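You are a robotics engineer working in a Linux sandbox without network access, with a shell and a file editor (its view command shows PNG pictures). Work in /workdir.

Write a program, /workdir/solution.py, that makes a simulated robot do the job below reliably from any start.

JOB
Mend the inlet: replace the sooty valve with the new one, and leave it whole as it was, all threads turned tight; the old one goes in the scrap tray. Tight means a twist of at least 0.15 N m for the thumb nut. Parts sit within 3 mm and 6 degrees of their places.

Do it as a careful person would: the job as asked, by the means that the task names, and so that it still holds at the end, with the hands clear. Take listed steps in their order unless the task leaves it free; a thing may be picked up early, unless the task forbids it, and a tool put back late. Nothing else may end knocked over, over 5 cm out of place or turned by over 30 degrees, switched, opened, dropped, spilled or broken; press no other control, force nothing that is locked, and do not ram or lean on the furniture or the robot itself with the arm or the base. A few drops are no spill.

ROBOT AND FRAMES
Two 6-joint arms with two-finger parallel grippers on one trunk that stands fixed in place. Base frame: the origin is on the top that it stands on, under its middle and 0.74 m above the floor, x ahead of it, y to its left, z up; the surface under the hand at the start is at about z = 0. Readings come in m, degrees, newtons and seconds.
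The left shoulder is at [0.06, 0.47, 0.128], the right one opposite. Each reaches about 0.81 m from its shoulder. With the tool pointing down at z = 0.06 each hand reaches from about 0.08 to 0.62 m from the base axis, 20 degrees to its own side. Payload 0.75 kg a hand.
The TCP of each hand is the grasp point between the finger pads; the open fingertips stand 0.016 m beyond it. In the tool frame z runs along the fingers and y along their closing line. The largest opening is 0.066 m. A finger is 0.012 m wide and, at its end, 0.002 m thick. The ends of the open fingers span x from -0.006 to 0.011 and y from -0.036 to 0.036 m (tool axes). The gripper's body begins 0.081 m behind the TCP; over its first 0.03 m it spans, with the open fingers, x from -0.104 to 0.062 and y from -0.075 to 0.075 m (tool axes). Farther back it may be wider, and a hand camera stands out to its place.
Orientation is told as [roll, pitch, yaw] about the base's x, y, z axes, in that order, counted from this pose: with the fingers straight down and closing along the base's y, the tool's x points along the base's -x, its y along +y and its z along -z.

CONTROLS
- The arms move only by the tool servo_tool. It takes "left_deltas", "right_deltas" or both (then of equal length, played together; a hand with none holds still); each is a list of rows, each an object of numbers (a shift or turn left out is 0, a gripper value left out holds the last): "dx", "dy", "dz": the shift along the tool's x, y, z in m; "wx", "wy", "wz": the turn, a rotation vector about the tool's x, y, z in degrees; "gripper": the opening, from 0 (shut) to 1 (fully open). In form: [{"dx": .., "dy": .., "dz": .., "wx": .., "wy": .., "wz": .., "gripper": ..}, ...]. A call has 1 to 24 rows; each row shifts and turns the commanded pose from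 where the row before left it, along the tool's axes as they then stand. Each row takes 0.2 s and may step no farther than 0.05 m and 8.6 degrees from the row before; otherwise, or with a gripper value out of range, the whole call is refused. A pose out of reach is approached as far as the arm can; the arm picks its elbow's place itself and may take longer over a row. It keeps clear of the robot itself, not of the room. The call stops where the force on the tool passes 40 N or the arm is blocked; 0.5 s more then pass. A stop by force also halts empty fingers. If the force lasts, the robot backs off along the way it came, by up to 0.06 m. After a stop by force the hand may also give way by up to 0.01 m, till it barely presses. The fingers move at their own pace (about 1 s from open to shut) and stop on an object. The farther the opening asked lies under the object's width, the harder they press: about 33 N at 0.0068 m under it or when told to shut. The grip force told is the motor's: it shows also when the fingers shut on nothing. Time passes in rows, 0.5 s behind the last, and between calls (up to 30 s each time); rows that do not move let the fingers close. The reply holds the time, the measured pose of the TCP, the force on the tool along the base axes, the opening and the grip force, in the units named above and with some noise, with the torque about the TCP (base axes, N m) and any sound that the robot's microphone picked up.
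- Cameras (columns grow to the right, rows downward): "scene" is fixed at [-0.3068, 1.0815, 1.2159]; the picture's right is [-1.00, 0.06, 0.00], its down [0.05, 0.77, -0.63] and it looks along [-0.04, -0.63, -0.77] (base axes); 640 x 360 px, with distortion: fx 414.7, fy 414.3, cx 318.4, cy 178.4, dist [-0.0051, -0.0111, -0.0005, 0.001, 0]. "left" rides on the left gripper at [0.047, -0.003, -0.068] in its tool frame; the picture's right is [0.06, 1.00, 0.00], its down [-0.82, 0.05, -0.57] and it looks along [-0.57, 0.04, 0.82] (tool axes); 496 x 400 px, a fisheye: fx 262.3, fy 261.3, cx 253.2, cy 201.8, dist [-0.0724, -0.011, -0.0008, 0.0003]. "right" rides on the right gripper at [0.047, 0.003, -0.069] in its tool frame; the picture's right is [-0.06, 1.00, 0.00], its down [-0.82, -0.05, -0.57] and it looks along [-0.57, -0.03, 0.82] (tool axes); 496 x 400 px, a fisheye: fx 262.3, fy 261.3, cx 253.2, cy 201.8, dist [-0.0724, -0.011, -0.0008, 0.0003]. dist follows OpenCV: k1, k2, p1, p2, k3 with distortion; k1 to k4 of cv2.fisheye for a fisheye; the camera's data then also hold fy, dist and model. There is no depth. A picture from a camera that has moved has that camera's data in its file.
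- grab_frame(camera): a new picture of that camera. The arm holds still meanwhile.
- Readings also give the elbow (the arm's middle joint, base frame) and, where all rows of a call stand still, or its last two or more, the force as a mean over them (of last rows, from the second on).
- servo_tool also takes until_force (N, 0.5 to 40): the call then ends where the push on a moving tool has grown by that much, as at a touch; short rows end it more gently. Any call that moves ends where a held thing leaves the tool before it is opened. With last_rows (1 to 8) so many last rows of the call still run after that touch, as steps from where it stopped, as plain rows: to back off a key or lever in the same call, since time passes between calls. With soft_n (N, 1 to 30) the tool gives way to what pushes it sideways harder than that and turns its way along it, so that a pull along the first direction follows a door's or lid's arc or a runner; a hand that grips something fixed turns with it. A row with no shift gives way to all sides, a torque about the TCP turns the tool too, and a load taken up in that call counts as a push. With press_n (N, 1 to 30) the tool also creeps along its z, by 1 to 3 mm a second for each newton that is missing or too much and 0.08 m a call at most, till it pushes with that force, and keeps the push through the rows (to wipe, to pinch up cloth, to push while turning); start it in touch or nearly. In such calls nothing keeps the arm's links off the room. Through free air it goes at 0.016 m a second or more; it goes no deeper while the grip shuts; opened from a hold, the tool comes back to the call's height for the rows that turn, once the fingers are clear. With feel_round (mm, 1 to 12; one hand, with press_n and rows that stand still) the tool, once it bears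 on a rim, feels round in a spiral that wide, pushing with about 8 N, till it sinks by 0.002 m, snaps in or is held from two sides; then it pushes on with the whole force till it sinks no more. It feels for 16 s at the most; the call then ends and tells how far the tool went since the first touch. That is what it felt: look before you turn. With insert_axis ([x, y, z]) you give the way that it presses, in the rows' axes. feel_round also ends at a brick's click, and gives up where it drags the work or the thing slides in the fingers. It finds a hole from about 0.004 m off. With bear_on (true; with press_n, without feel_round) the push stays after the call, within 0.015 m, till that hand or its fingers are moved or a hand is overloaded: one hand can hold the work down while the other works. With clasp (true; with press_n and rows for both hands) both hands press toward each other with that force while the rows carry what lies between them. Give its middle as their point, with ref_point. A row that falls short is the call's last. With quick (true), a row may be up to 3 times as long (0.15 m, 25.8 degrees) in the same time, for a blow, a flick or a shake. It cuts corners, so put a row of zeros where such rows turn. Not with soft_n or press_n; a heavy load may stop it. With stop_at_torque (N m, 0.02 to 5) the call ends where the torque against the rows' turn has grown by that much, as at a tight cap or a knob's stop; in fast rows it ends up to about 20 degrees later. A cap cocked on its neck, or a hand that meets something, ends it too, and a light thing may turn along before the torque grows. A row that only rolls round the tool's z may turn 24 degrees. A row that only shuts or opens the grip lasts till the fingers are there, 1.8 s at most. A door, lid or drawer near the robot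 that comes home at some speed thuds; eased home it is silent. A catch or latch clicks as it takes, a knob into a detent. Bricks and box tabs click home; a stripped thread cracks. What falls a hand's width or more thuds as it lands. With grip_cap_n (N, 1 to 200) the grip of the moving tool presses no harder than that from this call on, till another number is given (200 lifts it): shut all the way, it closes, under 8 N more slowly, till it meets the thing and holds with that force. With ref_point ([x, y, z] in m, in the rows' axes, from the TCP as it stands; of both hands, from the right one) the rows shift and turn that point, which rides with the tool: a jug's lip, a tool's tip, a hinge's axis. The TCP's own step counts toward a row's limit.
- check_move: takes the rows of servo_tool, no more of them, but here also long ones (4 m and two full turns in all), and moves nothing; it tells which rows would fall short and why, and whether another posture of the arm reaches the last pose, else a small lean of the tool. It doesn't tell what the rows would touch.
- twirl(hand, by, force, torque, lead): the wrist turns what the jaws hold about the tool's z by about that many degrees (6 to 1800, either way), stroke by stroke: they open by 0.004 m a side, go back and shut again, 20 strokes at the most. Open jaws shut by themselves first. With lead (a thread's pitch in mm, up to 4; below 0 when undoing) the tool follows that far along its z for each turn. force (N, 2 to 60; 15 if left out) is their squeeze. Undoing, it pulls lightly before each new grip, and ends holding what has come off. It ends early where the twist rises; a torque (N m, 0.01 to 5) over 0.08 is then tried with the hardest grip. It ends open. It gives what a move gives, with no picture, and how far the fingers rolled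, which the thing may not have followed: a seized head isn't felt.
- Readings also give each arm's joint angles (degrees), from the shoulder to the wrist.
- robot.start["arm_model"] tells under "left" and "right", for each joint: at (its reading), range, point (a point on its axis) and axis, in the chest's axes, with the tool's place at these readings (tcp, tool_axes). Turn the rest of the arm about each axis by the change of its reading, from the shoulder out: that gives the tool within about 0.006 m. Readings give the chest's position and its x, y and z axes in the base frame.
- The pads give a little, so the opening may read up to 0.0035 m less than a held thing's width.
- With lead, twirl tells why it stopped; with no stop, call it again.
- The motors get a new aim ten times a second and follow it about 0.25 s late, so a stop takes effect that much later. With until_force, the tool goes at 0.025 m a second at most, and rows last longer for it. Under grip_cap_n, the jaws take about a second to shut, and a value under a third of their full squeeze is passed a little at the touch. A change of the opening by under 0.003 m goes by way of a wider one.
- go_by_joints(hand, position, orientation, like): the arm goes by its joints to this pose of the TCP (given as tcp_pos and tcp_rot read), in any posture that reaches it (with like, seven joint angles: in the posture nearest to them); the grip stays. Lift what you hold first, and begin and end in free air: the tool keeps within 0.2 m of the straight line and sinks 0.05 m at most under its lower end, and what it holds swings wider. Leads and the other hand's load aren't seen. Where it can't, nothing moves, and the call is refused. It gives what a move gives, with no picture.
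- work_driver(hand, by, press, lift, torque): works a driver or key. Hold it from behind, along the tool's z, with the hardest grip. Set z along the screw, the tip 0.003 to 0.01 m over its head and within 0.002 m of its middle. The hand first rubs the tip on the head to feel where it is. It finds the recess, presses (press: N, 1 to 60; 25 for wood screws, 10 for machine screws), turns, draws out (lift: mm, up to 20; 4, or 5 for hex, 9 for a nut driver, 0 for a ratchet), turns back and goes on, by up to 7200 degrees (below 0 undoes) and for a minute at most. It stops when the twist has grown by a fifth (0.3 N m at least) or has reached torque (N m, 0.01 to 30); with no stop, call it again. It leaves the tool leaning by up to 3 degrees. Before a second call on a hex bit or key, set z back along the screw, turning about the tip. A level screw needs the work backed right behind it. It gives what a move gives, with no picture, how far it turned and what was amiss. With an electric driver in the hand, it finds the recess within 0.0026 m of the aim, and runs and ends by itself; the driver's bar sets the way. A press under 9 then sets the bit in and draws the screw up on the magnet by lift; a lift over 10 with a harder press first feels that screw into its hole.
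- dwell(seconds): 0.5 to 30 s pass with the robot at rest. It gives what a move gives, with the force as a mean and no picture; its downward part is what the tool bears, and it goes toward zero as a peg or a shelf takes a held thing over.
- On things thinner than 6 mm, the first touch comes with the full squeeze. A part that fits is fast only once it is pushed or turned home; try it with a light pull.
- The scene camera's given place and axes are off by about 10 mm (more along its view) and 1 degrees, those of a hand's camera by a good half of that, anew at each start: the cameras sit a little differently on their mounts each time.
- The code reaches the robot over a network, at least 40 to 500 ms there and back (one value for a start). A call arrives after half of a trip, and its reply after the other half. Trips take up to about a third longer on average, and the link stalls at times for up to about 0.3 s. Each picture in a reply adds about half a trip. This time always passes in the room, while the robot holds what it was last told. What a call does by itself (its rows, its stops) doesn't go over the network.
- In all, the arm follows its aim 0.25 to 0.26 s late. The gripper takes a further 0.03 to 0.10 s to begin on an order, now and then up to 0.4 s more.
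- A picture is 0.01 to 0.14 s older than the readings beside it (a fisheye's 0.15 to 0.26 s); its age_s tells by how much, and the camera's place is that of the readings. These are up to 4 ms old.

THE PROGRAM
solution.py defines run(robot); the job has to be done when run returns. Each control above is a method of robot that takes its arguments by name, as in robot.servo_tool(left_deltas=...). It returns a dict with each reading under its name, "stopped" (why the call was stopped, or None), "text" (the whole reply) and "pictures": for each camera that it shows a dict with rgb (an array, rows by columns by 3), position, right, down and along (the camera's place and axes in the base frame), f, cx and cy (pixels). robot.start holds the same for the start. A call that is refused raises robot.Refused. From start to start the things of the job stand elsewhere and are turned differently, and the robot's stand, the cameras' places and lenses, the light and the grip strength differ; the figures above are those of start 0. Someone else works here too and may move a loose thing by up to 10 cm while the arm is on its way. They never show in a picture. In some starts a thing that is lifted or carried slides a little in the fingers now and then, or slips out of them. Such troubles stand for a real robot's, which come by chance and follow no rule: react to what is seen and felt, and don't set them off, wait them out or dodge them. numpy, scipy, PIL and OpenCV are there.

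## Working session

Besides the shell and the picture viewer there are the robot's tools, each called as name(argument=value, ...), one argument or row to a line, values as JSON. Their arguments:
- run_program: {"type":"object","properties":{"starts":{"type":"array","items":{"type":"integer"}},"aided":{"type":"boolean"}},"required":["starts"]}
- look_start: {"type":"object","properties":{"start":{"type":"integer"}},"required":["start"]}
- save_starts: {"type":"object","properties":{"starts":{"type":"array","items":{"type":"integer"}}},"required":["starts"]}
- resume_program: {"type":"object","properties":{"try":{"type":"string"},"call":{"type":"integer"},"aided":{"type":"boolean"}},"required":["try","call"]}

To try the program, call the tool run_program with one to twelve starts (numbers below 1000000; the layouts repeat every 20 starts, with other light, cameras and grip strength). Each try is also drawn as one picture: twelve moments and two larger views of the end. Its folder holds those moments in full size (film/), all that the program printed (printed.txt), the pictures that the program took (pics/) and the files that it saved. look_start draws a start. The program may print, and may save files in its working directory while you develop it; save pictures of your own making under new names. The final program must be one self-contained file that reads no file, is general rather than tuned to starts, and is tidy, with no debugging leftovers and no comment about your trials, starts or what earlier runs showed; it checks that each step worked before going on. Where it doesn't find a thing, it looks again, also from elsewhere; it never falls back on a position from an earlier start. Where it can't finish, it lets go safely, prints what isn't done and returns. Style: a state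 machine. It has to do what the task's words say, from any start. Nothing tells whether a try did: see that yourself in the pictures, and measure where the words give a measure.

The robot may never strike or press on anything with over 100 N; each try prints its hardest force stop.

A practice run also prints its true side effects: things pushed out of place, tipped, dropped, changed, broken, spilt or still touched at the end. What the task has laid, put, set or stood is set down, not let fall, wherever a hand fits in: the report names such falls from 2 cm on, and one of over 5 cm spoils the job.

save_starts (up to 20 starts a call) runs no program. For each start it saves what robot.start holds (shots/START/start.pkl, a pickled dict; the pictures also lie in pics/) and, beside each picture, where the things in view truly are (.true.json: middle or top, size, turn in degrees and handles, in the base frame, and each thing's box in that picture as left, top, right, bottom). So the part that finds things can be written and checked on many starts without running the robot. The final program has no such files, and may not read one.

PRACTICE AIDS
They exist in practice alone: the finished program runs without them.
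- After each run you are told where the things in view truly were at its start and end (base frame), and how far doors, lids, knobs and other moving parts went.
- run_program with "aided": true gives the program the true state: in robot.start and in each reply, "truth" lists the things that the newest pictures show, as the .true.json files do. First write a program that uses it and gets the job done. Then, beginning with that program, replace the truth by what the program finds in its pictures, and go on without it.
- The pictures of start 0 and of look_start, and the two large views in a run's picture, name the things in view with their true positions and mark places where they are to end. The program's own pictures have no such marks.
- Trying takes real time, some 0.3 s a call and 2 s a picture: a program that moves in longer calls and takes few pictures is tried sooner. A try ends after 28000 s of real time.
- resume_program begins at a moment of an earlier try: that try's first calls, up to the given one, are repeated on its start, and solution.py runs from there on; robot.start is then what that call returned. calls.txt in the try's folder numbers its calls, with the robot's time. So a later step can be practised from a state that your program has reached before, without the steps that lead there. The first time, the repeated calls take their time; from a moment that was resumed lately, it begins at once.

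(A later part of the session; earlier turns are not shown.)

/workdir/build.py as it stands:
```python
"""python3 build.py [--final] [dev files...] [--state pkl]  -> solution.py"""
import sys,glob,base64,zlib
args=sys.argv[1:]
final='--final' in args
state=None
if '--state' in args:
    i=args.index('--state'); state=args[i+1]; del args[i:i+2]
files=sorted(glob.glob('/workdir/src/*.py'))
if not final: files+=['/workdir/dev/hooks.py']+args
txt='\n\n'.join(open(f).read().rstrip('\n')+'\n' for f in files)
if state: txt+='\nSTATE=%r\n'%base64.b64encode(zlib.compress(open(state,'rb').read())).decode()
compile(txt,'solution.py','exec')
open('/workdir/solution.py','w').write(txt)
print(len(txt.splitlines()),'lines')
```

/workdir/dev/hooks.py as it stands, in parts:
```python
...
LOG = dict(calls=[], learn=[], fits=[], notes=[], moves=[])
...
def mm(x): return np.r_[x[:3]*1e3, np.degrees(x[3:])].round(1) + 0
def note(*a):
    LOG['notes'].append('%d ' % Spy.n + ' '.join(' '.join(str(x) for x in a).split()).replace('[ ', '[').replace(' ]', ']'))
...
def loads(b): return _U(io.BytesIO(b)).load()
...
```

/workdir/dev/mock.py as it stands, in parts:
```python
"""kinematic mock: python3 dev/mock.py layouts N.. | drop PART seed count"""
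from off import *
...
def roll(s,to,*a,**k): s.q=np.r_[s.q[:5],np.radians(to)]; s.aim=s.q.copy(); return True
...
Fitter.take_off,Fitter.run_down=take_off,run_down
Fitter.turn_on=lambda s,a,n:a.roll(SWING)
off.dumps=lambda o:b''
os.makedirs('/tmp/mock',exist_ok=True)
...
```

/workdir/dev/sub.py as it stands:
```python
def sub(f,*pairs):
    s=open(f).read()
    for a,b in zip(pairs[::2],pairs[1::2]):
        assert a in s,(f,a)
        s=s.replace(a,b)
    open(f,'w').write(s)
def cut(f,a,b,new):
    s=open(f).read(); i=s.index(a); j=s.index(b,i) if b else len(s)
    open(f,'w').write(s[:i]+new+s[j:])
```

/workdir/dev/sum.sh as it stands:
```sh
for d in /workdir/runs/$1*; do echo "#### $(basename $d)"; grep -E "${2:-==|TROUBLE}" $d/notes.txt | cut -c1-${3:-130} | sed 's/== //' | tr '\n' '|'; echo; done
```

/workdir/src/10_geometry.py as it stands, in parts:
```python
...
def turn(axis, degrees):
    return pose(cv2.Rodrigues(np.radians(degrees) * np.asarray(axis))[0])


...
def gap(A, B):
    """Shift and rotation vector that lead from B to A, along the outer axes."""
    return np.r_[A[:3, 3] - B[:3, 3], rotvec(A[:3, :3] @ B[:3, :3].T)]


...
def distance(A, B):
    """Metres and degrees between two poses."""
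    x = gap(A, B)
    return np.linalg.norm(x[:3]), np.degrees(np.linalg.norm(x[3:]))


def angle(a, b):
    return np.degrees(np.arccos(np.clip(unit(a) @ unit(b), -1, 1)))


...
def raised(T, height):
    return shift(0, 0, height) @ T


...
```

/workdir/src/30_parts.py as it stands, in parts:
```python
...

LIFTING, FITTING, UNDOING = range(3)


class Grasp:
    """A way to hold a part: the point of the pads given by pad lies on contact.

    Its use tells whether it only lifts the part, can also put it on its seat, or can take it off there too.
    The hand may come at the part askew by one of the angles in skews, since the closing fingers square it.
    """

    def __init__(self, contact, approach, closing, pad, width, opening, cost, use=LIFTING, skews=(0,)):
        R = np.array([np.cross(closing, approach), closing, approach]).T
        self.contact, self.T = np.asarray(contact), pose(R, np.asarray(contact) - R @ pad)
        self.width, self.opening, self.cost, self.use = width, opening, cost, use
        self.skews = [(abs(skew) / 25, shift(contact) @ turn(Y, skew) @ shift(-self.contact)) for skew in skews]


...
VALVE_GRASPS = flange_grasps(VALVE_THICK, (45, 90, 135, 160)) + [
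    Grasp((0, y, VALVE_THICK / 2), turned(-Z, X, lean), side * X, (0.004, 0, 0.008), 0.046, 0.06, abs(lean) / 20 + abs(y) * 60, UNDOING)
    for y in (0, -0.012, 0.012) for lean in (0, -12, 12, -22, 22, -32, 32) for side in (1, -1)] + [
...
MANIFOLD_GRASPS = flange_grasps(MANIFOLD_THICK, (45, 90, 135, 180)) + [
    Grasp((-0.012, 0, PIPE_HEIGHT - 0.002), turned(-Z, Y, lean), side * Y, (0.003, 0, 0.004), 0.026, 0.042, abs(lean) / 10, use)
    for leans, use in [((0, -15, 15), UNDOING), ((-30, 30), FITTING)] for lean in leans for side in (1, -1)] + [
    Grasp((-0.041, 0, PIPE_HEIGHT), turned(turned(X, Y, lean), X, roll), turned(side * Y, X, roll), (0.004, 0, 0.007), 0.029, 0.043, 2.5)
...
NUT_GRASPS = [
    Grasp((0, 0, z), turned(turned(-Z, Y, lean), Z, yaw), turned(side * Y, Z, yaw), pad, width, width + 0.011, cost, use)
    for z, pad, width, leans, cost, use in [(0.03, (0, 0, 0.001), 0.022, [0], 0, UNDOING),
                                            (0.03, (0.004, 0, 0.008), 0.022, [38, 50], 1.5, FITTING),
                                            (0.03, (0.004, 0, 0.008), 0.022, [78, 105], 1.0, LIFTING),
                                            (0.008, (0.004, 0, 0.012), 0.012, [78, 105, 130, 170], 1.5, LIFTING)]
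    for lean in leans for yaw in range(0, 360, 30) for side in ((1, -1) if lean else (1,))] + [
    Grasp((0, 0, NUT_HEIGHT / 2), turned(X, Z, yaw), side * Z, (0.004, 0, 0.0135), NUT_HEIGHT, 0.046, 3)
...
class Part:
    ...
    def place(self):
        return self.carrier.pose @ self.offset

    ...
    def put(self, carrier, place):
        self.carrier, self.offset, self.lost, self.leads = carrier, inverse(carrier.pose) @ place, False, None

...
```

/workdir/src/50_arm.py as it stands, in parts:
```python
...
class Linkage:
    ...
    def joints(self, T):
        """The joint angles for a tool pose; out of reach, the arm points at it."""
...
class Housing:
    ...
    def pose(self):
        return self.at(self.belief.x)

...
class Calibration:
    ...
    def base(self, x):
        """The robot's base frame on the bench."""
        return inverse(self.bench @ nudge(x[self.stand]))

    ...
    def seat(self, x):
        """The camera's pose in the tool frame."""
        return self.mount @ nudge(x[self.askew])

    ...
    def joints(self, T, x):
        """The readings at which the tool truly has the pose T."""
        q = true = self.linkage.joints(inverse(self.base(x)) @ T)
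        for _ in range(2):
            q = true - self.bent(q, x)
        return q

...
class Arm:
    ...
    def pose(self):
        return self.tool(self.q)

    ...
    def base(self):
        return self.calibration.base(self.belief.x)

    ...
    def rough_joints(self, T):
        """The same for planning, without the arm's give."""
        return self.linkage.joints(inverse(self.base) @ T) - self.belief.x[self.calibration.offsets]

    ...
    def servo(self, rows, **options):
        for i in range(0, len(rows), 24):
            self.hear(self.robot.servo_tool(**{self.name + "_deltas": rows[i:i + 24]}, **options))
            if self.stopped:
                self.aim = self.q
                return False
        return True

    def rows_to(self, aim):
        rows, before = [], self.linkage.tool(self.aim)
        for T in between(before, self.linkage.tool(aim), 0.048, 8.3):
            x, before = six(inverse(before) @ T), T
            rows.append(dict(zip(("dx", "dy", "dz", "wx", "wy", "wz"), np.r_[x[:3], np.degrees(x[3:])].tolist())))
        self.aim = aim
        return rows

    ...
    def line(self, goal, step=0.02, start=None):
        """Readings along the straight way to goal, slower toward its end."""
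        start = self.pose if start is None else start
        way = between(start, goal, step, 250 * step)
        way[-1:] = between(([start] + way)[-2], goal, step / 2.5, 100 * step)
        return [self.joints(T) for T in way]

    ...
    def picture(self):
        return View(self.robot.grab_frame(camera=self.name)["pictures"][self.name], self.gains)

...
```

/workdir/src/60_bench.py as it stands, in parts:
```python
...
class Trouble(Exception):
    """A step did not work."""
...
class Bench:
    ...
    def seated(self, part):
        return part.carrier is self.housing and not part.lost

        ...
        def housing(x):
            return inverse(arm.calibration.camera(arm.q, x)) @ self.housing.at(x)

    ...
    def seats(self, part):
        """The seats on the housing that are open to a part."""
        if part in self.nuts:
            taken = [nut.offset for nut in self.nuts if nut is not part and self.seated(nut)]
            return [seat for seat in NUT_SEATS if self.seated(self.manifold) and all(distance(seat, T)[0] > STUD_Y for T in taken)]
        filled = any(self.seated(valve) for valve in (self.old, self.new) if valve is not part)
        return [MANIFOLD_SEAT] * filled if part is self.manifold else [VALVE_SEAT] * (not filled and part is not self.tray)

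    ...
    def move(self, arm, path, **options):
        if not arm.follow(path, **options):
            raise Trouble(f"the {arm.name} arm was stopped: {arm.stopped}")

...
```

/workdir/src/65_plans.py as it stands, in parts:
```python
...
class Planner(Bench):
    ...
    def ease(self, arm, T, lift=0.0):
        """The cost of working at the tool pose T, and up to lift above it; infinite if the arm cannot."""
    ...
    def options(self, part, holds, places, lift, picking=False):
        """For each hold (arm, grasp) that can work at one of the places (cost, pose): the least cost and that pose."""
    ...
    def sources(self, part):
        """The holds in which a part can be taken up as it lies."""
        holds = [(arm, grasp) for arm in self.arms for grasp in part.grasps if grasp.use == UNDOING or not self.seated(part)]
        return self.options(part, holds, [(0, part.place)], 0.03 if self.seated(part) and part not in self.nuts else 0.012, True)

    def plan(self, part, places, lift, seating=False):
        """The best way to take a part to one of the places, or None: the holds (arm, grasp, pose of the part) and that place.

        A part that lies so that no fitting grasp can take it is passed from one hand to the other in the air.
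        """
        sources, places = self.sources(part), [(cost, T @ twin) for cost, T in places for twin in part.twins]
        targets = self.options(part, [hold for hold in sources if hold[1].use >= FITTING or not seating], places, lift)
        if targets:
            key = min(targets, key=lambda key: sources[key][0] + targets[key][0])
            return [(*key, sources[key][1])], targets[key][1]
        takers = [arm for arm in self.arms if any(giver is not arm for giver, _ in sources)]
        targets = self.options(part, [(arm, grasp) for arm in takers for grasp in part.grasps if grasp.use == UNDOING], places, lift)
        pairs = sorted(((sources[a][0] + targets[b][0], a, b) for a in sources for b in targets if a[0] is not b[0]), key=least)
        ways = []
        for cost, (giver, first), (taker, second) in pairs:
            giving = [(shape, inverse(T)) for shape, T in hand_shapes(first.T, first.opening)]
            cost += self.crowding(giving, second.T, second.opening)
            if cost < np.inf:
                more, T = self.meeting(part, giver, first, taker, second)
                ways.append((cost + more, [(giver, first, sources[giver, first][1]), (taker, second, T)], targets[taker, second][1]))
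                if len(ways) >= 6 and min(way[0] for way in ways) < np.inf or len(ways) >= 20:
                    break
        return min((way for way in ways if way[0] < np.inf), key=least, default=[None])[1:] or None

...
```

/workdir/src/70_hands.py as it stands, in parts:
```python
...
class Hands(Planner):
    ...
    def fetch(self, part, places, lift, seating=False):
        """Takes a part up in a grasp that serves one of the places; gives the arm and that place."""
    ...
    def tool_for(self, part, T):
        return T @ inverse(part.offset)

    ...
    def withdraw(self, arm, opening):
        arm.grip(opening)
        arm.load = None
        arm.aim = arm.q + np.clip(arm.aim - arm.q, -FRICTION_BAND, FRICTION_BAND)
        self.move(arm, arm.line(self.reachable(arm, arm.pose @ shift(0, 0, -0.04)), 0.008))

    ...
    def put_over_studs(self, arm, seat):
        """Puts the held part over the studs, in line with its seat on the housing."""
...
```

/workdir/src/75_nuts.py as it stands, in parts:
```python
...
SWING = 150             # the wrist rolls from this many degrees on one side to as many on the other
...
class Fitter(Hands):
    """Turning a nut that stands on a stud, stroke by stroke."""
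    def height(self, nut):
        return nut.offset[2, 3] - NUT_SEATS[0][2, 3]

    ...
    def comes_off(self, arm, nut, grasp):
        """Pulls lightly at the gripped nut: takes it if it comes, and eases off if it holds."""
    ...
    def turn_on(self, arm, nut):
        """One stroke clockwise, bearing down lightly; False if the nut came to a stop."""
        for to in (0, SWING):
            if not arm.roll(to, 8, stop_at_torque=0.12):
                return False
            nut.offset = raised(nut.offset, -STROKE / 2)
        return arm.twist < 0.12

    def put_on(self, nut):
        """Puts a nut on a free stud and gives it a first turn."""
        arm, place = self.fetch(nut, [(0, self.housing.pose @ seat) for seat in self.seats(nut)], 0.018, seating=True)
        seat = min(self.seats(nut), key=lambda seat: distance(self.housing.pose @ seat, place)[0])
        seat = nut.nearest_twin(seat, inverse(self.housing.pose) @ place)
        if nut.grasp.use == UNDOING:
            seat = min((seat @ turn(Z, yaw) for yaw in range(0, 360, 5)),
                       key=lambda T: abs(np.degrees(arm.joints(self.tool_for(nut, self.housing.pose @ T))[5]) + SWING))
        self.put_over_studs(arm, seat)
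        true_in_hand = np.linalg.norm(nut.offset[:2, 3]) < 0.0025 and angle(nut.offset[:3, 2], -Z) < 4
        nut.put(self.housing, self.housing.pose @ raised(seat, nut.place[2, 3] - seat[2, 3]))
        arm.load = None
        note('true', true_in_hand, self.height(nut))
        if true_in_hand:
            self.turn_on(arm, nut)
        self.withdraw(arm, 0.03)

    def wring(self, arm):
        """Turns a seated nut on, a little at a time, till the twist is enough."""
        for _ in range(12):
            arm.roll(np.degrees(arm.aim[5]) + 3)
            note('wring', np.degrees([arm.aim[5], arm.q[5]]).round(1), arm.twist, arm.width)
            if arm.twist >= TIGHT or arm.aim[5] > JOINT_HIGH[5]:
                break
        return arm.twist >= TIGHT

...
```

```bash
cd /workdir && cp solution.py tmp/sol_017.py && sh dev/sum.sh 017_start10 && grep -v " fit " runs/017_start10/notes.txt | awk '$1>330 && $1<440' | cut -c1-150 | head -70
```

```text
#### 017_start10
0 find_bench|0 survey|10 search|13 search|16 unscrew|74 unscrew|148 lift_manifold|171 scrap_old|194 fit_valve|234 fit_manifold|273 start_nut|296 tighten|365 start_nut|455 tighten|463 TROUBLE a thumb nut is not seen on its stud|463 recover|468 survey|477 search|479 search|482 start_nut|482 rearrange|482 TROUBLE no hand can get at the thumb nut as it lies|482 recover|486 survey|495 start_nut|495 rearrange|495 TROUBLE no hand can get at the thumb nut as it lies|495 recover|499 survey|508 start_nut|508 rearrange|508 TROUBLE no hand can get at the thumb nut as it lies|508 recover|512 survey|521 start_nut|521 rearrange|521 TROUBLE no hand can get at the thumb nut as it lies|521 recover|525 survey|534 start_nut|534 rearrange|534 TROUBLE no hand can get at the thumb nut as it lies|534 recover|538 survey|547 start_nut|547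 rearrange|547 TROUBLE no hand can get at the thumb nut as it lies|547 give_up|
333 grip 0.0191 [-0.4 0.5 -0.4] -0.03
340 grip 0.0203 [-0.2 -0.9 0.1] 0.04
346 look l 205/237 corr [0. 0. -0.1 0. 0. 0.1] slid [-0.1 0. 0.] at [0 37 149]
346 gauge 1.1
347 grip 0.0187 [-0.1 -1. -1.] -0.03
354 grip 0.0187 [-0.1 0.8 -1.1] 0.04
357 wring [-69. -71.4] 0.18 0.0187
358 wring [-66. -68.9] 0.22 0.0187
359 wring [-63. -65.8] 0.25 0.0187
360 wring [-60. -63.3] 0.26 0.0187
361 wring [-57. -60.1] 0.33 0.0187
365 look l 176/212 corr [0.1 -0.2 0.5 -0.1 -0.1 -0.1] slid [0.3 0.1 0.] at [1 39 187]
365 gauge -0.5
365 == start_nut
365 plan thumb nut right g18 [-165. -119. -1.] to [1. -38. 117.] cpu 2.6
369 look r 0/0 corr [0. 0. 0. 0. 0. 0.] slid [0. 0. 0.] at [-164 -88 59]
373 close 0.0207 0.022
376 look r 0/0 corr [0. 0. 0. 0. 0. 0.] slid [0. 0. 0.] at [-164 -110 55]
376 hold 0.0203 [0.7 -0.1 -0.8 0. 3.1 0.2]
379 look r 125/129 corr [0.4 -0.9 0.6 -0.8 -0.4 0.4] slid [0.1 0. 0.] at [-7 -40 175]
379 hold 0.0203 [1.3 -0.2 -2.2 0.2 -0.2 0.8]
380 look r 88/92 corr [0.1 0.3 0.2 0. 0. 0.] slid [0. -0.1 0.] at [-7 -40 175]
382 look r 129/137 corr [-0.1 -0.4 -0.4 0. 0. 0.] slid [0. 0.1 0.] at [-5 -38 162]
382 hold 0.0203 [1.4 -0.2 -1.1 0. -4.7 0.9]
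388 over [0.3 -0.4 2.9 -0.1 0. -0.1]
390 look r 119/126 corr [0. -0.1 -0.1 0. 0. 0.] slid [0. 0.1 0.] at [-8 -38 158]
390 hold 0.0203 [0.7 -0.2 -1.1 0. 0.4 0.9]
390 seen [2.4 0.3 -0.9 0.3 -5.7 0.3] felt -1.3
392 look r 128/138 corr [-0.2 0.3 0.1 0.1 0. 0.] slid [0. 0.1 0.] at [-9 -38 166]
392 hold 0.0203 [1.4 -0.3 -1.1 0.6 -5.2 1.6]
396 over [1.2 -0.2 3.2 0.2 0. -0.1]
398 look r 115/122 corr [0.1 -0.1 -0.1 0. 0. 0.] slid [0. 0.1 0.] at [-6 -37 158]
398 hold 0.0203 [0.8 -0.3 -1.1 0.8 -1.3 2.]
398 seen [3.6 1.4 -0.7 1. -4.3 0.] felt -0.9
400 look r 137/147 corr [0.1 0. 0. 0. 0. 0.] slid [0. 0. 0.] at [-8 -37 162]
400 hold 0.0203 [0.9 -0.3 -1.2 1.1 0.7 2.4]
401 over [-1. 0.3 2.9 -0.1 0. 0.1]
403 look r 135/141 corr [0. 0. 0. 0. 0. 0.] slid [0.1 0.2 0.] at [-7 -36 159]
403 hold 0.0203 [0.6 -0.3 -0.5 1.8 3.2 3.]
403 seen [2.1 2.6 -0.8 1.6 -3.1 0.] felt -0.4
405 look r 140/147 corr [-0.1 0.2 0.2 0.1 0. 0.] slid [0. 0. 0.] at [-8 -38 166]
405 hold 0.0203 [-0.1 -0.4 0.8 1.6 7.9 3.]
406 over [0.9 -1.3 3. 0. 0. -0.2]
408 look r 142/148 corr [-0.1 -0.1 0. 0. 0. 0.] slid [-0.1 0. 0.] at [-5 -37 160]
408 hold 0.0203 [0.9 -0.3 -1.5 1.4 4.9 3.2]
408 seen [1.1 0.9 0.8 0.5 2.3 -0.5] felt -1.3
410 look r 144/148 corr [0. -0.1 -0.1 0. 0. 0.] slid [0. 0. 0.] at [-5 -37 160]
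410 hold 0.0203 [1. -0.3 -1.8 1.2 2.9 3.3]
415 over [-0.5 1.5 3. 0. -0.1 0.1]
417 look r 146/153 corr [0. 0.1 0. 0. 0. 0.] slid [-0.1 -0.1 0.] at [-7 -35 159]
417 hold 0.0203 [0.6 -0.3 -0.7 1.1 3.2 3.3]
417 seen [1. 3. -0.5 0.4 -1. 0.3] felt 0.5
419 look r 144/149 corr [0. 0.1 0.1 0. 0. 0.] slid [0. 0. 0.] at [-8 -38 165]
419 hold 0.0203 [0.2 -0.5 0.3 0.8 5. 3.4]
425 over [-0.5 -2.5 4. 0. 0. -0.5]
427 look r 146/153 corr [0. -0.1 0. 0. 0. 0.] slid [-0.1 0.1 0.] at [-7 -39 160]
427 hold 0.0203 [0.4 -0.5 -0.2 0.7 6.2 3.5]
427 seen [1.3 -0.5 -0.2 0.4 -1.4 -0.1] felt -0.8
429 look r 146/153 corr [0. 0.1 0. 0. 0. 0.] slid [0. 0. 0.] at [-9 -38 166]
429 hold 0.0203 [0.8 -0.4 -1.3 0.4 5.1 3.7]
435 over [1.2 1.6 2.8 0.1 -0.2 0.]
437 look r 144/153 corr [-0.1 0.1 0. 0. 0. 0.] slid [0.1 0. 0.] at [-6 -36 160]
437 hold 0.0203 [1.4 -0.3 -2.5 -0.2 -0.3 2.7]
437 seen [-1.7 1.4 1.2 -0.9 4.7 0.5] felt 0.4
439 look r 132/140 corr [0. -0.3 -0.4 -0.1 0. 0.] slid [0. 0. 0.] at [-6 -39 161]
439 hold 0.0203 [1.6 -0.5 -0.7 -0.4 -8. 2.]
```

```bash
cd /workdir && for s in 7 8 9 10 11 12; do echo "## $s"; grep -E " (over|seen|true|TROUBLE|detour|sweep) " runs/017_start$s/notes.txt | cut -c1-100 | tr '\n' '|' | cut -c1-1500; echo; done
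```

```text
## 7
211 over [0. -0.2 6.2 0.1 0. -0.2]|213 seen [0.4 1.4 3.1 0.9 -0.3 -0.2] felt 1.4|219 over [1.6 0.1 5.2 0.1 0. 0.1]|221 seen [1.6 1.1 3.2 0.8 -0.6 0.] felt 3.2|226 over [-1.4 0.8 5.1 0.1 0. 0.]|228 seen [-1.1 2.2 3.2 0.8 -0.4 0.] felt 3.1|236 over [0.4 -1.3 6.3 0. 0.1 -0.1]|238 seen [0.2 0.4 -3.9 0. 0.1 0.] felt -3.7|267 over [-0.2 -1.3 3.1 -0.2 0. 0.]|269 seen [-0.3 0.6 -2.9 0.4 -0.2 0.] felt -3.0|296 over [0.2 0.2 2.4 0. -0.2 0.]|298 seen [0.1 -0.2 -4. 0.5 -1.1 0.3] felt -3.9|298 true True 0.0060377185798824035|382 over [-0.3 0.2 1.9 0. 0.1 0.2]|384 seen [1. 0. -2.6 0.5 -1.2 -0.3] felt -2.5|384 true True 0.007425141905826188|

## 8
191 TROUBLE the left arm was stopped: stopped in row 8 (left hand): the held thing left the tool; th|245 over [0.1 -0.3 6.6 0. -0.1 0.]|247 seen [1.5 2. 2.8 1.1 -0.9 0.] felt 2.7|255 over [1.5 0.3 3.9 -0.1 0. 0.]|257 seen [1.7 1. 2.7 1.1 -0.3 -0.2] felt 2.6|263 over [-1.3 0.2 5.5 0. -0.1 0.]|265 seen [-0.8 0.3 -5.2 0. 0. 0.] felt -5.2|291 over [0.3 -0.4 3.9 -0.2 -0.2 0.1]|293 seen [-1.2 0. -6. -0.1 0. 0.] felt -5.8|321 over [0.1 0.8 -0.4 0.5 0.3 -0.3]|323 seen [-0.5 -0.2 -4.8 -0.6 -0.8 -0.1] felt -4.7|323 true True 0.005224193761273685|410 over [-0.2 0. 2.1 -0.1 0.1 -0.3]|412 seen [0.7 -0.6 -4.5 0.5 -0.8 -0.3] felt -4.2|412 true True 0.005502055033638209|

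## 9
205 over [0.3 -0.3 5.5 -0.1 -0.1 0.]|207 seen [0.5 -1.8 2.6 -1. -0.2 -0.1] felt 2.8|212 over [1. -0.2 5.9 -0.2 0.2 0.]|214 seen [1.9 -2.2 2.5 -0.8 -0.2 0.] felt 2.3|222 over [-1.4 0.3 4.5 -0.1 0. 0.1]|224 seen [-1.1 -0.5 -4.2 -0.3 0.1 0.2] felt -4.2|248 over [0.3 0. 2. 0.1 0. 0.]|250 seen [0.2 -0.5 -4.1 -0.2 -0.1 0.] felt -4.1|275 over [-0.6 -0.4 1.8 0. 0.1 -0.1]|277 seen [0.2 -0.1 -4.4 -1.1 -0.6 -0.3] felt -4.0|277 true True 0.005602231732681914|364 over [0.2 -1.3 2.4 -0.2 0.2 0.]|366 seen [0.9 0.2 -1.5 0.1 0.3 0.] felt -1.7|374 over [0.8 0.3 2.6 0.1 0. -0.1]|376 seen [1.3 1. -0.6 0.3 0.2 0.2] felt -0.6|384 over [-0.7 1.3 2.7 0.2 -0.1 -0.1]|386 seen [-0.6 1.5 -0.6 -0.1 -0.1 -0.1] felt -0.8|389 over [0.6 -0.9 2. -0.1 0. 0.]|391 seen [0.9 0. -2.7 0.2 -0.1 0.1] felt -2.7|391 true True 0.007341387275486513|

## 10
227 over [0.1 -0.3 5.1 -0.1 -0.1 0.1]|229 seen [0.1 -0.8 -3.7 -0.2 -0.2 0.] felt -3.7|255 over [0.4 -1.1 4.5 -0.3 -0.1 0.]|257 seen [0.7 -2.2 0.6 -0.9 -0.7 -0.1] felt 0.4|265 over [0.8 -0.2 0.2 0.1 0. 0.1]|267 seen [0.6 0.5 -7.4 0.3 0.2 -0.1] felt -7.3|292 over [-0.2 0.1 2.9 -0.1 0.1 -0.1]|294 seen [-0.2 -0.2 -4.3 -0.6 -0.1 0.1] felt -4.3|294 true False 0.005661600639264894|388 over [0.3 -0.4 2.9 -0.1 0. -0.1]|390 seen [2.4 0.3 -0.9 0.3 -5.7 0.3] felt -1.3|396 over [1.2 -0.2 3.2 0.2 0. -0.1]|398 seen [3.6 1.4 -0.7 1. -4.3 0.] felt -0.9|401 over [-1. 0.3 2.9 -0.1 0. 0.1]|403 seen [2.1 2.6 -0.8 1.6 -3.1 0.] felt -0.4|406 over [0.9 -1.3 3. 0. 0. -0.2]|408 seen [1.1 0.9 0.8 0.5 2.3 -0.5] felt -1.3|415 over [-0.5 1.5 3. 0. -0.1 0.1]|417 seen [1. 3. -0.5 0.4 -1. 0.3] felt 0.5|425 over [-0.5 -2.5 4. 0. 0. -0.5]|427 seen [1.3 -0.5 -0.2 0.4 -1.4 -0.1] felt -0.8|435 over [1.2 1.6 2.8 0.1 -0.2 0.]|437 seen [-1.7 1.4 1.2 -0.9 4.7 0.5] felt 0.4|441 over [-1.5 -0.6 1.9 -0.1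 0.2 0.1]|443 seen [-1.3 -0.2 -2.8 0.2 0.6 0.2] felt -1.4|451 over [2.7 0.5 3.6 0.1 -0.1 0.1]|453 seen [2.7 0.2 -2.4 0. 0.8 0.] felt -2.5|453 true False 0.007591744545243986|463 TROUBLE a thumb nut is not seen on its stud|482 TROUBLE no hand can get at the thumb nut as it lies|495 TROUBLE no hand can get at the thumb nut as it lies|508 TROUBLE no hand can get at the thumb nut as it lies|521 TROUBLE no hand can get at the thumb nut as it lies|534 TROUBLE no hand can get at the thumb nut as it lies|547 TROUBLE no hand can 

## 11
226 over [1.1 0. 3.1 0.1 0.1 -0.1]|228 seen [0.2 0.7 -3.9 -0.1 0.2 -0.1] felt -3.7|254 over [0.2 -0.4 2.1 0. 0.1 -0.1]|256 seen [-0.5 0.5 -3.6 0.1 -0.1 -0.1] felt -3.5|284 over [0. -0.3 2.8 0. 0. 0.1]|286 seen [0.5 -0.4 -4.4 -0.9 0. -0.3] felt -4.3|286 true True 0.005625314884632235|380 over [0. -0.3 3.3 0.1 0.2 0.2]|382 seen [-0.1 -0.8 -3.5 -0.4 0. 0.3] felt -3.5|382 true True 0.0064797082776791165|

## 12
214 over [-0.6 -0.4 4.3 -0.2 0.1 0.]|216 seen [-0.2 0.5 -5. -0.2 0.1 0.1] felt -4.8|242 over [0.2 -0.4 2.9 0. -0.1 -0.1]|244 seen [-0.3 0.2 -3.3 0.2 -0.2 0.] felt -3.3|267 over [0. -0.1 1.9 -0.1 0. 0.1]|269 seen [-0.3 -0.1 -2. 0.2 0.2 -0.2] felt -1.8|277 over [2. 0.9 5.4 0.4 -0.1 0.1]|279 seen [2. 0.6 0.1 0.3 0.5 -0.5] felt -0.4|287 over [-1.2 0.1 2.9 0. 0. 0.2]|289 seen [0. 2.3 0.6 0.7 -0.1 -0.4] felt 0.4|297 over [-0.2 -2.2 0.5 -0.3 0.2 0.]|299 seen [0. -0.4 -3.4 0.2 -1. -0.1] felt -3.6|299 true True 0.00663489933345536|383 over [0.2 -0.1 2.4 0.1 -0.1 -0.1]|385 seen [0.3 -0.3 -4. 0.5 -0.6 0.2] felt -3.5|385 true True 0.005988401096834559|
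```

```bash
cd /workdir && cat dev/off.py | head -60; cat > dev/t18.py <<'E'
from off import *
name,n,job=loads(open('/workdir/runs/017_start10/state_365.pkl','rb').read())
nut=[x for x in job.nuts if not job.seated(x)][0]
print(nut.place[:3,3],[ (a.name,a.base[:3,3].round(4)) for a in job.arms])
src=job.sources(nut)
print([(k[0].name,nut.grasps.index(k[1]),round(v[0],1)) for k,v in src.items() if k[1].use==UNDOING])
arm=job.arms[1]; seat=job.housing.pose@job.seats(nut)[0]
for lift in (0,.007,.012,.018,.03):
    T=raised(seat,lift)@nut.grasps[2].T
    print(lift,np.degrees(arm.rough_joints(T)).round(1),np.degrees(arm.joints(T)).round(1),job.ease(arm,T))
places=[(0,seat@t) for t in nut.twins]
tg=job.options(nut,[h for h in src if h[1].use>=FITTING],places,.018)
print(sorted([(round(src[k][0]+v[0],2),k[0].name,nut.grasps.index(k[1])) for k,v in tg.items()])[:40])
E
cd dev && python3 t18.py
```

```text
"""offline: from off import *; job,name=load('runs/007_start0/state_013.pkl')"""
import glob,sys,os
sys.path.insert(0,'/workdir/dev')
for _f in sorted(glob.glob('/workdir/src/*.py'))+['/workdir/dev/hooks.py']: exec(compile(open(_f).read(),_f,'exec'))
from mont import mont
def load(f):
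    name,n,job=loads(open(f,'rb').read()); return job,name
def runlog(run):
    d=sorted(glob.glob('/workdir/runs/%s*'%run))[0]; L=pickle.load(open(d+'/log.pkl','rb'))
    num=lambda f:int(os.path.basename(f).split('_')[0])
    fs=[f for f in sorted(glob.glob(d+'/pics/*.png'),key=num) if num(f)>0]
    cs=[c for c in L['calls'] if c[1]=='grab_frame']; L['pics']={}
    for f,c in zip(fs[-len(cs):],cs):
        p=dict(list(c[3]['pictures'].values())[0]); p['rgb']=cv2.imread(f)[:,:,::-1].copy(); L['pics'][c[0]]=p
    return L
def drawfit(v,fits,s=2,lines=None):
    im=cv2.resize(np.clip(v.rgb[:,:,::-1],0,255).astype(np.uint8),None,fx=s,fy=s,interpolation=cv2.INTER_CUBIC)
    for f in fits:
        if lines:
            for l in lines(inverse(f.T)[:3,3]):
                for a in v.pixels(apply(f.T,l[0])): cv2.circle(im,tuple(((a+.5)*s-.5).round().astype(int)),1,(255,0,255),-1)
        for a,e in zip(v.pixels(apply(f.T,f.points)),f.misses):
            cv2.circle(im,tuple(((a+.5)*s-.5).round().astype(int)),1,(0,255,0) if abs(e)<.7 else (0,255,255) if e>0 else (0,0,255),-1)
    return im
def wire(im,v,T,pts,s,col=(255,0,255),closed=True):
    pts=np.asarray(pts,float)
    if closed: pts=np.vstack([pts,pts[:1]])
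    q=np.vstack([np.linspace(a,b,8) for a,b in zip(pts,pts[1:])])
    cv2.polylines(im,[(((v.pixels(apply(T,q))+.5)*s-.5)*8).round().astype(np.int32)],False,col,1,cv2.LINE_AA,shift=3)
def zoom(v,s): return cv2.resize(np.clip(v.rgb[:,:,::-1],0,255).astype(np.uint8),None,fx=s,fy=s,interpolation=cv2.INTER_CUBIC)
def crop(im,c,h):
    im=cv2.copyMakeBorder(im,2*h,2*h,2*h,2*h,0); x,y=np.clip(np.asarray(c).astype(int)+2*h,h,np.array(im.shape[1::-1])-h); return im[y-h:y+h,x-h:x+h].copy()
def benchfit(L,n): return [f for f in L['fits'] if f['id'] and f['id'][0]==n][0]['T']
[-0.1654 -0.1185 -0.0005] [('left', array([-0.3635, -0.018 ,  0.0019])), ('right', array([-0.3544, -0.0221, -0.0008]))]
[('left', 0, np.float64(2.4)), ('left', 1, np.float64(2.4)), ('left', 2, np.float64(3.5)), ('left', 4, np.float64(4.3)), ('left', 5, np.float64(3.2)), ('left', 6, np.float64(2.4)), ('left', 7, np.float64(2.3)), ('left', 8, np.float64(2.3)), ('left', 9, np.float64(2.2)), ('left', 10, np.float64(2.2)), ('left', 11, np.float64(2.3)), ('right', 0, np.float64(0.2)), ('right', 1, np.float64(0.1)), ('right', 2, np.float64(0.0)), ('right', 3, np.float64(0.0)), ('right', 4, np.float64(0.1)), ('right', 5, np.float64(0.2)), ('right', 6, np.float64(0.3)), ('right', 7, np.float64(1.2)), ('right', 8, np.float64(2.3)), ('right', 9, np.float64(2.2)), ('right', 10, np.float64(1.1)), ('right', 11, np.float64(0.3))]
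0 [57.9 43.6 38.9 -4.  98.2  0.1] [57.9 43.3 39.  -4.  98.2  0.1] 1.7554595945165914
0.007 [57.9 44.1 36.8 -4.  99.9  0.1] [57.9 43.7 36.9 -4.  99.9  0.1] 1.9353487561387896
0.012 [ 57.9  44.5  35.1  -4.  101.2   0.1] [ 57.9  44.1  35.2  -4.  101.2   0.1] 2.076586772355479
0.018 [ 57.9  45.   32.8  -4.  102.9   0.1] [ 57.9  44.7  32.9  -4.  102.9   0.1] 2.263875708781297
0.03 [ 57.9  46.7  27.3  -4.  106.7   0.1] [ 57.9  46.4  27.4  -4.  106.7   0.1] 2.727215785333343
[(np.float64(1.77), 'right', 18), (np.float64(1.77), 'right', 27), (np.float64(1.79), 'right', 2), (np.float64(1.87), 'right', 3), (np.float64(1.87), 'right', 4), (np.float64(1.93), 'right', 26), (np.float64(1.94), 'right', 0), (np.float64(1.94), 'right', 1), (np.float64(2.02), 'right', 5), (np.float64(2.09), 'right', 11), (np.float64(2.1), 'right', 6), (np.float64(2.12), 'right', 25), (np.float64(2.56), 'left', 21), (np.float64(2.63), 'left', 25), (np.float64(2.65), 'left', 19), (np.float64(2.9), 'right', 33), (np.float64(2.93), 'right', 10), (np.float64(3.07), 'right', 7), (np.float64(3.13), 'right', 51), (np.float64(3.19), 'right', 21), (np.float64(3.27), 'right', 35), (np.float64(3.29), 'right', 31), (np.float64(3.46), 'left', 17), (np.float64(4.01), 'right', 9), (np.float64(4.04), 'right', 43), (np.float64(4.15), 'right', 8), (np.float64(4.17), 'right', 29), (np.float64(4.21), 'left', 45), (np.float64(4.25), 'left', 43), (np.float64(4.31), 'left', 18), (np.float64(4.53), 'right', 28), (np.float64(4.6), 'left', 49), (np.float64(5.13), 'right', 55), (np.float64(6.99), 'right', 53)]
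```

```bash
cd /workdir && grep -v " fit " runs/017_start8/notes.txt | awk '$1>=178 && $1<246' | cut -c1-140; grep -v " fit " runs/017_start10/notes.txt | awk '$1>=453 && $1<484' | cut -c1-140; python3 dev/show.py 017_start10 453 458 463 479 482 -n -c 3 -s 1
```

```text
179 look r 32/40 corr [0.2 -0.1 -0.4 0. 0. 0.] slid [0. 0. -0.1] at [-54 -178 92]
179 lies sooty valve [0.5 2.5 0.6 0.7 0. 0.2]
180 look r 30/40 corr [0.1 0.1 0. 0. 0. 0.] slid [0. 0. 0.] at [-54 -178 91]
180 == fit_valve
180 plan new valve left g56 [-75. 250. 41.] to [-0. 1. 104.] cpu 1.3
183 look l 54/62 corr [0.5 1.9 -0.8 0.2 0.2 0.5] slid [-0.1 0. 0.1] at [-69 250 91]
187 close 0.0454 0.046
190 look l 41/47 corr [-0.2 0.2 0. 0. 0. 0.] slid [0. 0. 0.] at [-74 249 74]
190 hold 0.0451 [0.2 0.3 -0.4 0.9 -0.3 -0.1]
191 TROUBLE the left arm was stopped: stopped in row 8 (left hand): the held thing left the tool; the commanded pose is now the measured one
191 == recover
196 == survey
198 look r 93/99 corr [-2.1 0. 1.6 0. 0. 0.1] slid [0. 0. 0.] at [8 -58 238]
200 look r 95/100 corr [0.2 -0.4 0.5 0. 0. -0.1] slid [0. 0. 0.] at [0 -60 196]
203 look l 89/94 corr [-2.9 -0.7 1.7 -0.1 0. -0.3] slid [0. 0. 0.] at [8 60 238]
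205 look l 83/88 corr [0.1 0.4 0.4 0. 0. 0.1] slid [0. 0. 0.] at [2 60 196]
205 == search
207 look l 32/32 corr [-0.4 0.5 -0.4 0. 0. 0.] slid [0. 0. 0.] at [-133 351 232]
207 found new valve True [-89.8 298. 19.6 -12. -45.4 -14.]
207 == fit_valve
207 plan new valve left g47 [-90. 298. 20.] right g58 [-101. 122. 128.] to [-0. 0. 104.] cpu 10.5
209 look l 0/0 corr [0. 0. 0. 0. 0. 0.] slid [0. 0. 0.] at [-60 256 70]
212 close 0.007 0.007
215 look l 0/0 corr [0. 0. 0. 0. 0. 0.] slid [0. 0. 0.] at [-97 263 65]
215 hold 0.0064 [-0.7 0.8 -4. 1.6 0.2 0.6]
220 look r 7/16 corr [0. 0. 0. 0. 0. 0.] slid [0. 0. 0.] at [-92 81 157]
222 look r 19/23 corr [-1.5 0.1 -0.8 -0.1 0.1 0.2] slid [0. 0. 0.] at [-93 96 152]
227 close 0.0454 0.046
232 look r 0/0 corr [0. 0. 0. 0. 0. 0.] slid [0. 0. 0.] at [-95 114 136]
232 hold 0.0451 [0.8 -0.1 -1.3 -0.8 0. 0.3]
235 look r 17/18 corr [0.7 -0.3 0.4 0. -0.1 0.] slid [0. 0. 0.] at [-8 39 172]
237 look r 12/12 corr [0. 0. 0. 0. 0. 0.] slid [0. 0. 0.] at [2 3 152]
237 hold 0.0451 [0.8 -0.2 -1.3 -1.2 0. 0.4]
239 look r 14/14 corr [0. 0. 0. 0. 0. 0.] slid [0. 0. 0.] at [-1 4 146]
239 hold 0.0451 [0.8 -0.2 -1.4 -1.3 0. 0.4]
245 over [0.1 -0.3 6.6 0. -0.1 0.]
453 look r 93/118 corr [0. 0. 0. 0. 0. -0.1] slid [-0.2 0.1 -0.2] at [-5 -38 158]
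453 hold 0.0203 [1.1 -0.5 0.4 -0.1 -9.7 1.7]
453 seen [2.7 0.2 -2.4 0. 0.8 0.] felt -2.5
453 true False 0.007591744545243986
455 == tighten
455 plan thumb nut right g11 [1. -37. 125.] to [1. -37. 125.] cpu 0.5
458 look r 125/208 corr [0.1 0.9 0.1 0.2 -0.1 0.2] slid [0.4 0.5 0.2] at [-5 -46 192]
463 look r 154/292 152/291 152/291 corr [0.5 -0.5 0.4 0.1 0.2 0.] slid [-0.5 -0.3 -0.1] at [2 -38 154]
463 TROUBLE a thumb nut is not seen on its stud
463 == recover
468 == survey
470 look r 151/202 corr [-0.3 0.6 -0.2 0.1 -0.1 0.1] slid [0.2 0.3 0.1] at [-2 -77 234]
472 look r 152/169 corr [0.1 -0.2 -0.2 -0.1 0. 0.] slid [0. -0.1 0.] at [2 -59 196]
475 look l 168/195 corr [0. 0.4 0.4 0. 0. 0.] slid [0.3 -0.2 0.] at [11 60 233]
477 look l 167/189 corr [0. 0.3 -0.6 0.1 0. 0.1] slid [0. -0.1 0.] at [2 60 196]
477 == search
479 look l 163/181 corr [-0.3 0.1 0.4 -0.1 0. 0.] slid [0. -0.1 0.] at [-58 63 231]
479 found thumb nut False [0.7 -37.3 124.6 0. 0. 89.8]
479 == search
482 look r 37/58 corr [0.4 -1.3 0.6 0. 0. -0.2] slid [0. 0. 0.] at [86 -148 126]
482 found thumb nut True [150.1 -137.3 6.3 -86.2 19.8 75.1]
482 == start_nut
482 plan thumb nut none at [150.1 -137.3 6.3 -86.2 19.8 75.1] cpu 0.6
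482 == rearrange
482 TROUBLE no hand can get at the thumb nut as it lies
482 == recover
```

View /workdir/tmp/m.png

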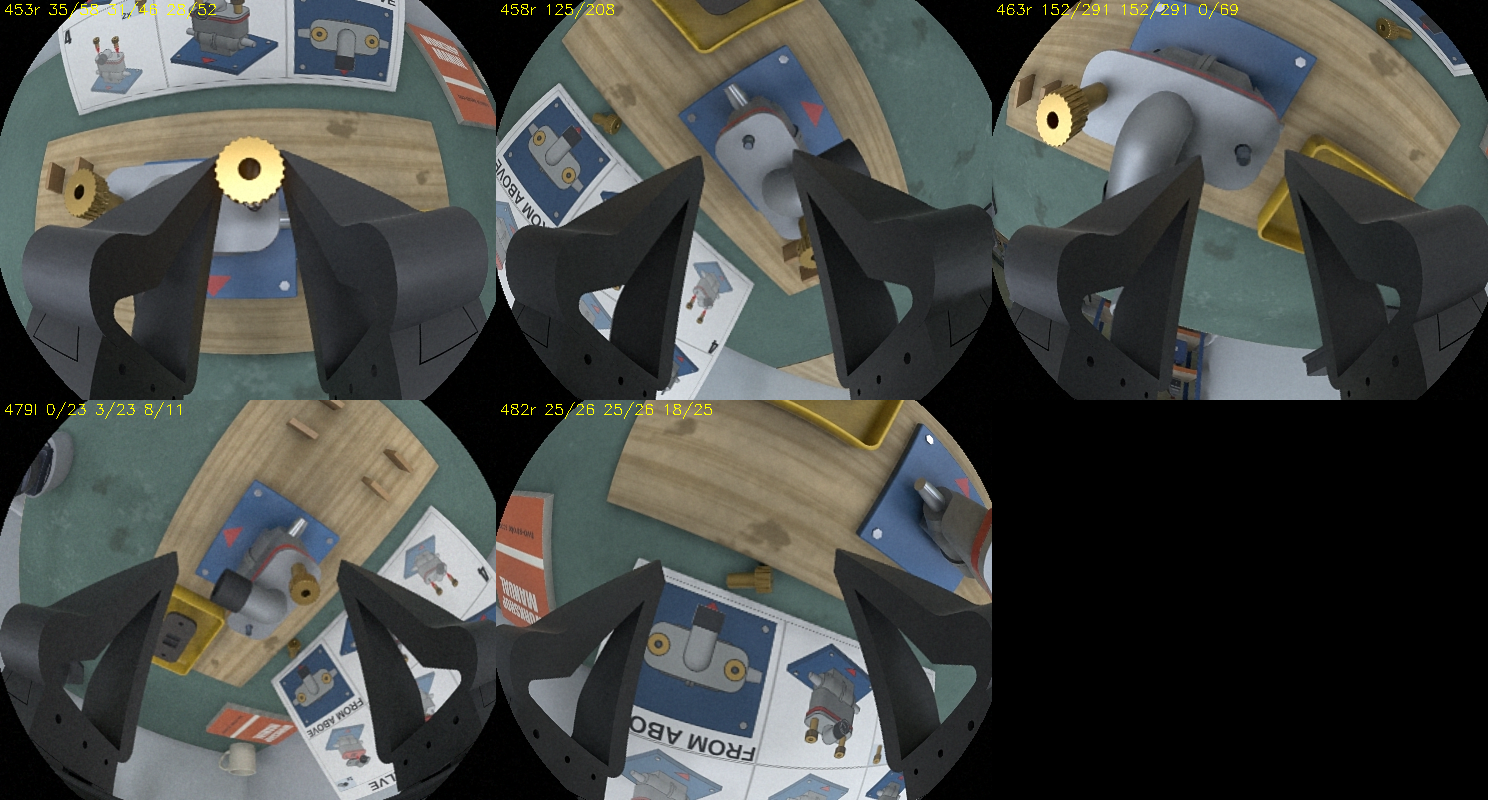

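```bash
cd /workdir && grep -h " pull " runs/01[2-7]*/notes.txt | awk '{print $3,$4,$5}' | tr '\n' ' '; python3 - <<'E'
import sys; sys.path.insert(0,'dev')
from sub import *
sub('src/30_parts.py',
'''LIFTING, FITTING, UNDOING = range(3)


''','',
'''    Its use tells whether it only lifts the part, can also put it on its seat, or can take it off there too.
''','''    Only a firm grasp takes the part off its seat or puts it there.
''',
'use=LIFTING, skews','firm=False, skews',
'self.cost, self.use = width, opening, cost, use','self.cost, self.firm = width, opening, cost, firm',
'abs(y) * 60, UNDOING)','abs(y) * 60, True)',
'''abs(lean) / 10, use)
    for leans, use in [((0, -15, 15), UNDOING), ((-30, 30), FITTING)] for lean in leans for side in (1, -1)] + [''',
'''abs(lean) / 10, abs(lean) < 20)
    for lean in (0, -15, 15, -30, 30) for side in (1, -1)] + [''',
'''width + 0.011, cost, use)
    for z, pad, width, leans, cost, use in [(0.03, (0, 0, 0.001), 0.022, [0], 0, UNDOING),
                                            (0.03, (0.004, 0, 0.008), 0.022, [38, 50], 1.5, FITTING),
                                            (0.03, (0.004, 0, 0.008), 0.022, [78, 105], 1.0, LIFTING),
                                            (0.008, (0.004, 0, 0.012), 0.012, [78, 105, 130, 170], 1.5, LIFTING)]
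''','''width + 0.011, cost, not lean)
    for z, pad, width, leans, cost in [(0.03, (0, 0, 0.001), 0.022, [0], 0),
                                       (0.03, (0.004, 0, 0.008), 0.022, [38, 50, 78, 105], 1.0),
                                       (0.008, (0.004, 0, 0.012), 0.012, [78, 105, 130, 170], 1.5)]
''')
sub('src/65_plans.py','grasp.use == UNDOING or not','grasp.firm or not','hold[1].use >= FITTING or not seating','hold[1].firm or not seating','if grasp.use == UNDOING]','if grasp.firm]',
'A part that lies so that no fitting grasp can take it is passed','A part that lies so that no grasp serves both ends is passed')
cut('src/75_nuts.py','    def put_on(self, nut):','    def wring(','''    def put_on(self, nut):
        """Puts a nut on a free stud and turns it, and lets go only when a light pull shows that its thread has caught."""
        arm, place = self.fetch(nut, [(0, self.housing.pose @ seat) for seat in self.seats(nut)], 0.018, seating=True)
        seat = min(self.seats(nut), key=lambda seat: distance(self.housing.pose @ seat, place)[0])
        for _ in range(3):
            seat = min((seat @ turn(Z, yaw) for yaw in range(0, 360, 5)),
                       key=lambda T: abs(np.degrees(arm.joints(self.tool_for(nut, self.housing.pose @ T))[5]) + SWING))
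            self.put_over_studs(arm, seat)
            if np.linalg.norm(nut.offset[:2, 3]) > 0.0025 or angle(nut.offset[:3, 2], -Z) > 5:
                raise Trouble("a thumb nut sits askew in the fingers")
            nut.put(self.housing, self.housing.pose @ raised(seat, nut.place[2, 3] - seat[2, 3]))
            note('true', self.height(nut))
            self.turn_on(arm, nut)
            if not self.comes_off(arm, nut, nut.grasp):
                return self.withdraw(arm, 0.03)
            self.lift(arm, 0.012)
        raise Trouble("a thumb nut does not catch its thread")

''')
sub('dev/mock.py',"Fitter.turn_on=lambda s,a,n:a.roll(SWING)","Fitter.turn_on=lambda s,a,n:a.roll(SWING)\nFitter.comes_off=lambda *a:False")
E
grep -n "UNDOING\|FITTING\|LIFTING\|\.use" src/*.py; ls runs/017_start9/state_* runs/017_start10/state_* | xargs -n1 basename | tr '\n' ' '; sh dev/sum.sh 017_start9
```

```text
[0. 0. 1.1] [-0.1 0.4 1.7] [-0.1 -0.2 3.4] [0.3 1. 3.4] [-0.3 -0.7 3.7] [-0.1 0.4 4.] [0.2 -0.3 2.9] [0.1 -0.4 3.3] [-0.2 0.3 2.4] [-0.1 0.2 2.5] [0.5 0.7 4.5] [0. 0.5 6.8] [0. 0.2 2.5] [-0.2 -0.5 4.1] [0.2 -0.3 5.5] [-0.2 0.3 4.7] [-0.5 -1.2 4.4] [-0.2 0. 9.1] [0.5 0.2 7.4] [-0.2 0.4 4.7] [-0.2 0.1 3.2] [-0.1 -0.3 3.1] [-0.4 -1.1 4.1] [-0.5 0.2 4.9] [-0.1 -0.4 7.1] [-0.2 0.7 6.8] [-0.5 -0.1 1.2] [0.1 -0.5 2.3] [-0.4 -0.8 3.3] [-0.1 -0.3 5.6] [-0.3 -0.2 3.3] [-0.2 -0.9 4.2] [0.3 -0.4 3.6] [-0.1 -0.2 4.6] [-0.2 -0.6 4.1] [-0.4 1.1 3.7] [0. -0.5 3.6] state_000.pkl state_010.pkl state_013.pkl state_016.pkl state_074.pkl state_148.pkl state_171.pkl state_194.pkl state_234.pkl state_273.pkl state_296.pkl state_365.pkl state_455.pkl state_463.pkl state_468.pkl state_477.pkl state_479.pkl state_482.pkl state_486.pkl state_495.pkl state_499.pkl state_508.pkl state_512.pkl state_521.pkl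 state_525.pkl state_534.pkl state_538.pkl state_547.pkl state_000.pkl state_010.pkl state_013.pkl state_016.pkl state_018.pkl state_077.pkl state_139.pkl state_162.pkl state_185.pkl state_229.pkl state_255.pkl state_281.pkl state_343.pkl state_395.pkl state_462.pkl #### 017_start9
0 find_bench|0 survey|10 search|13 search|16 search|18 unscrew|77 unscrew|139 lift_manifold|162 scrap_old|185 fit_valve|229 fit_manifold|255 start_nut|281 tighten|343 start_nut|395 tighten|462 inspect|
```

```bash
cd /workdir && cat > dev/e20.py <<'E'
def comes_off(self, arm, nut, grasp):
    before = arm.pose
    for h in (0.005, 0.005, 0.008, 0.012, 0.016):
        self.move(arm, arm.line(raised(before, h), 0.003), touching=True)
        r = LOG['calls'][-1][3]
        arm.picture(); t = LOG['calls'][-1][3]['truth']
        print(h, mm(gap(arm.pose, before))[:3], r[arm.name + '_force'], arm.width, [(x['name'][:9], x['foot_top_z'], x['tilt']) for x in t if x['name'] in ('inlet housing', 'inlet manifold', 'thumb nut') and x['centre'][2] > .05])
        arm.servo(arm.rows_to(arm.joints(before)) + [{}])
    raise SystemError
Fitter.comes_off = comes_off
E
python3 build.py dev/e20.py --state runs/017_start9/state_255.pkl
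```

```text
2073 lines
```

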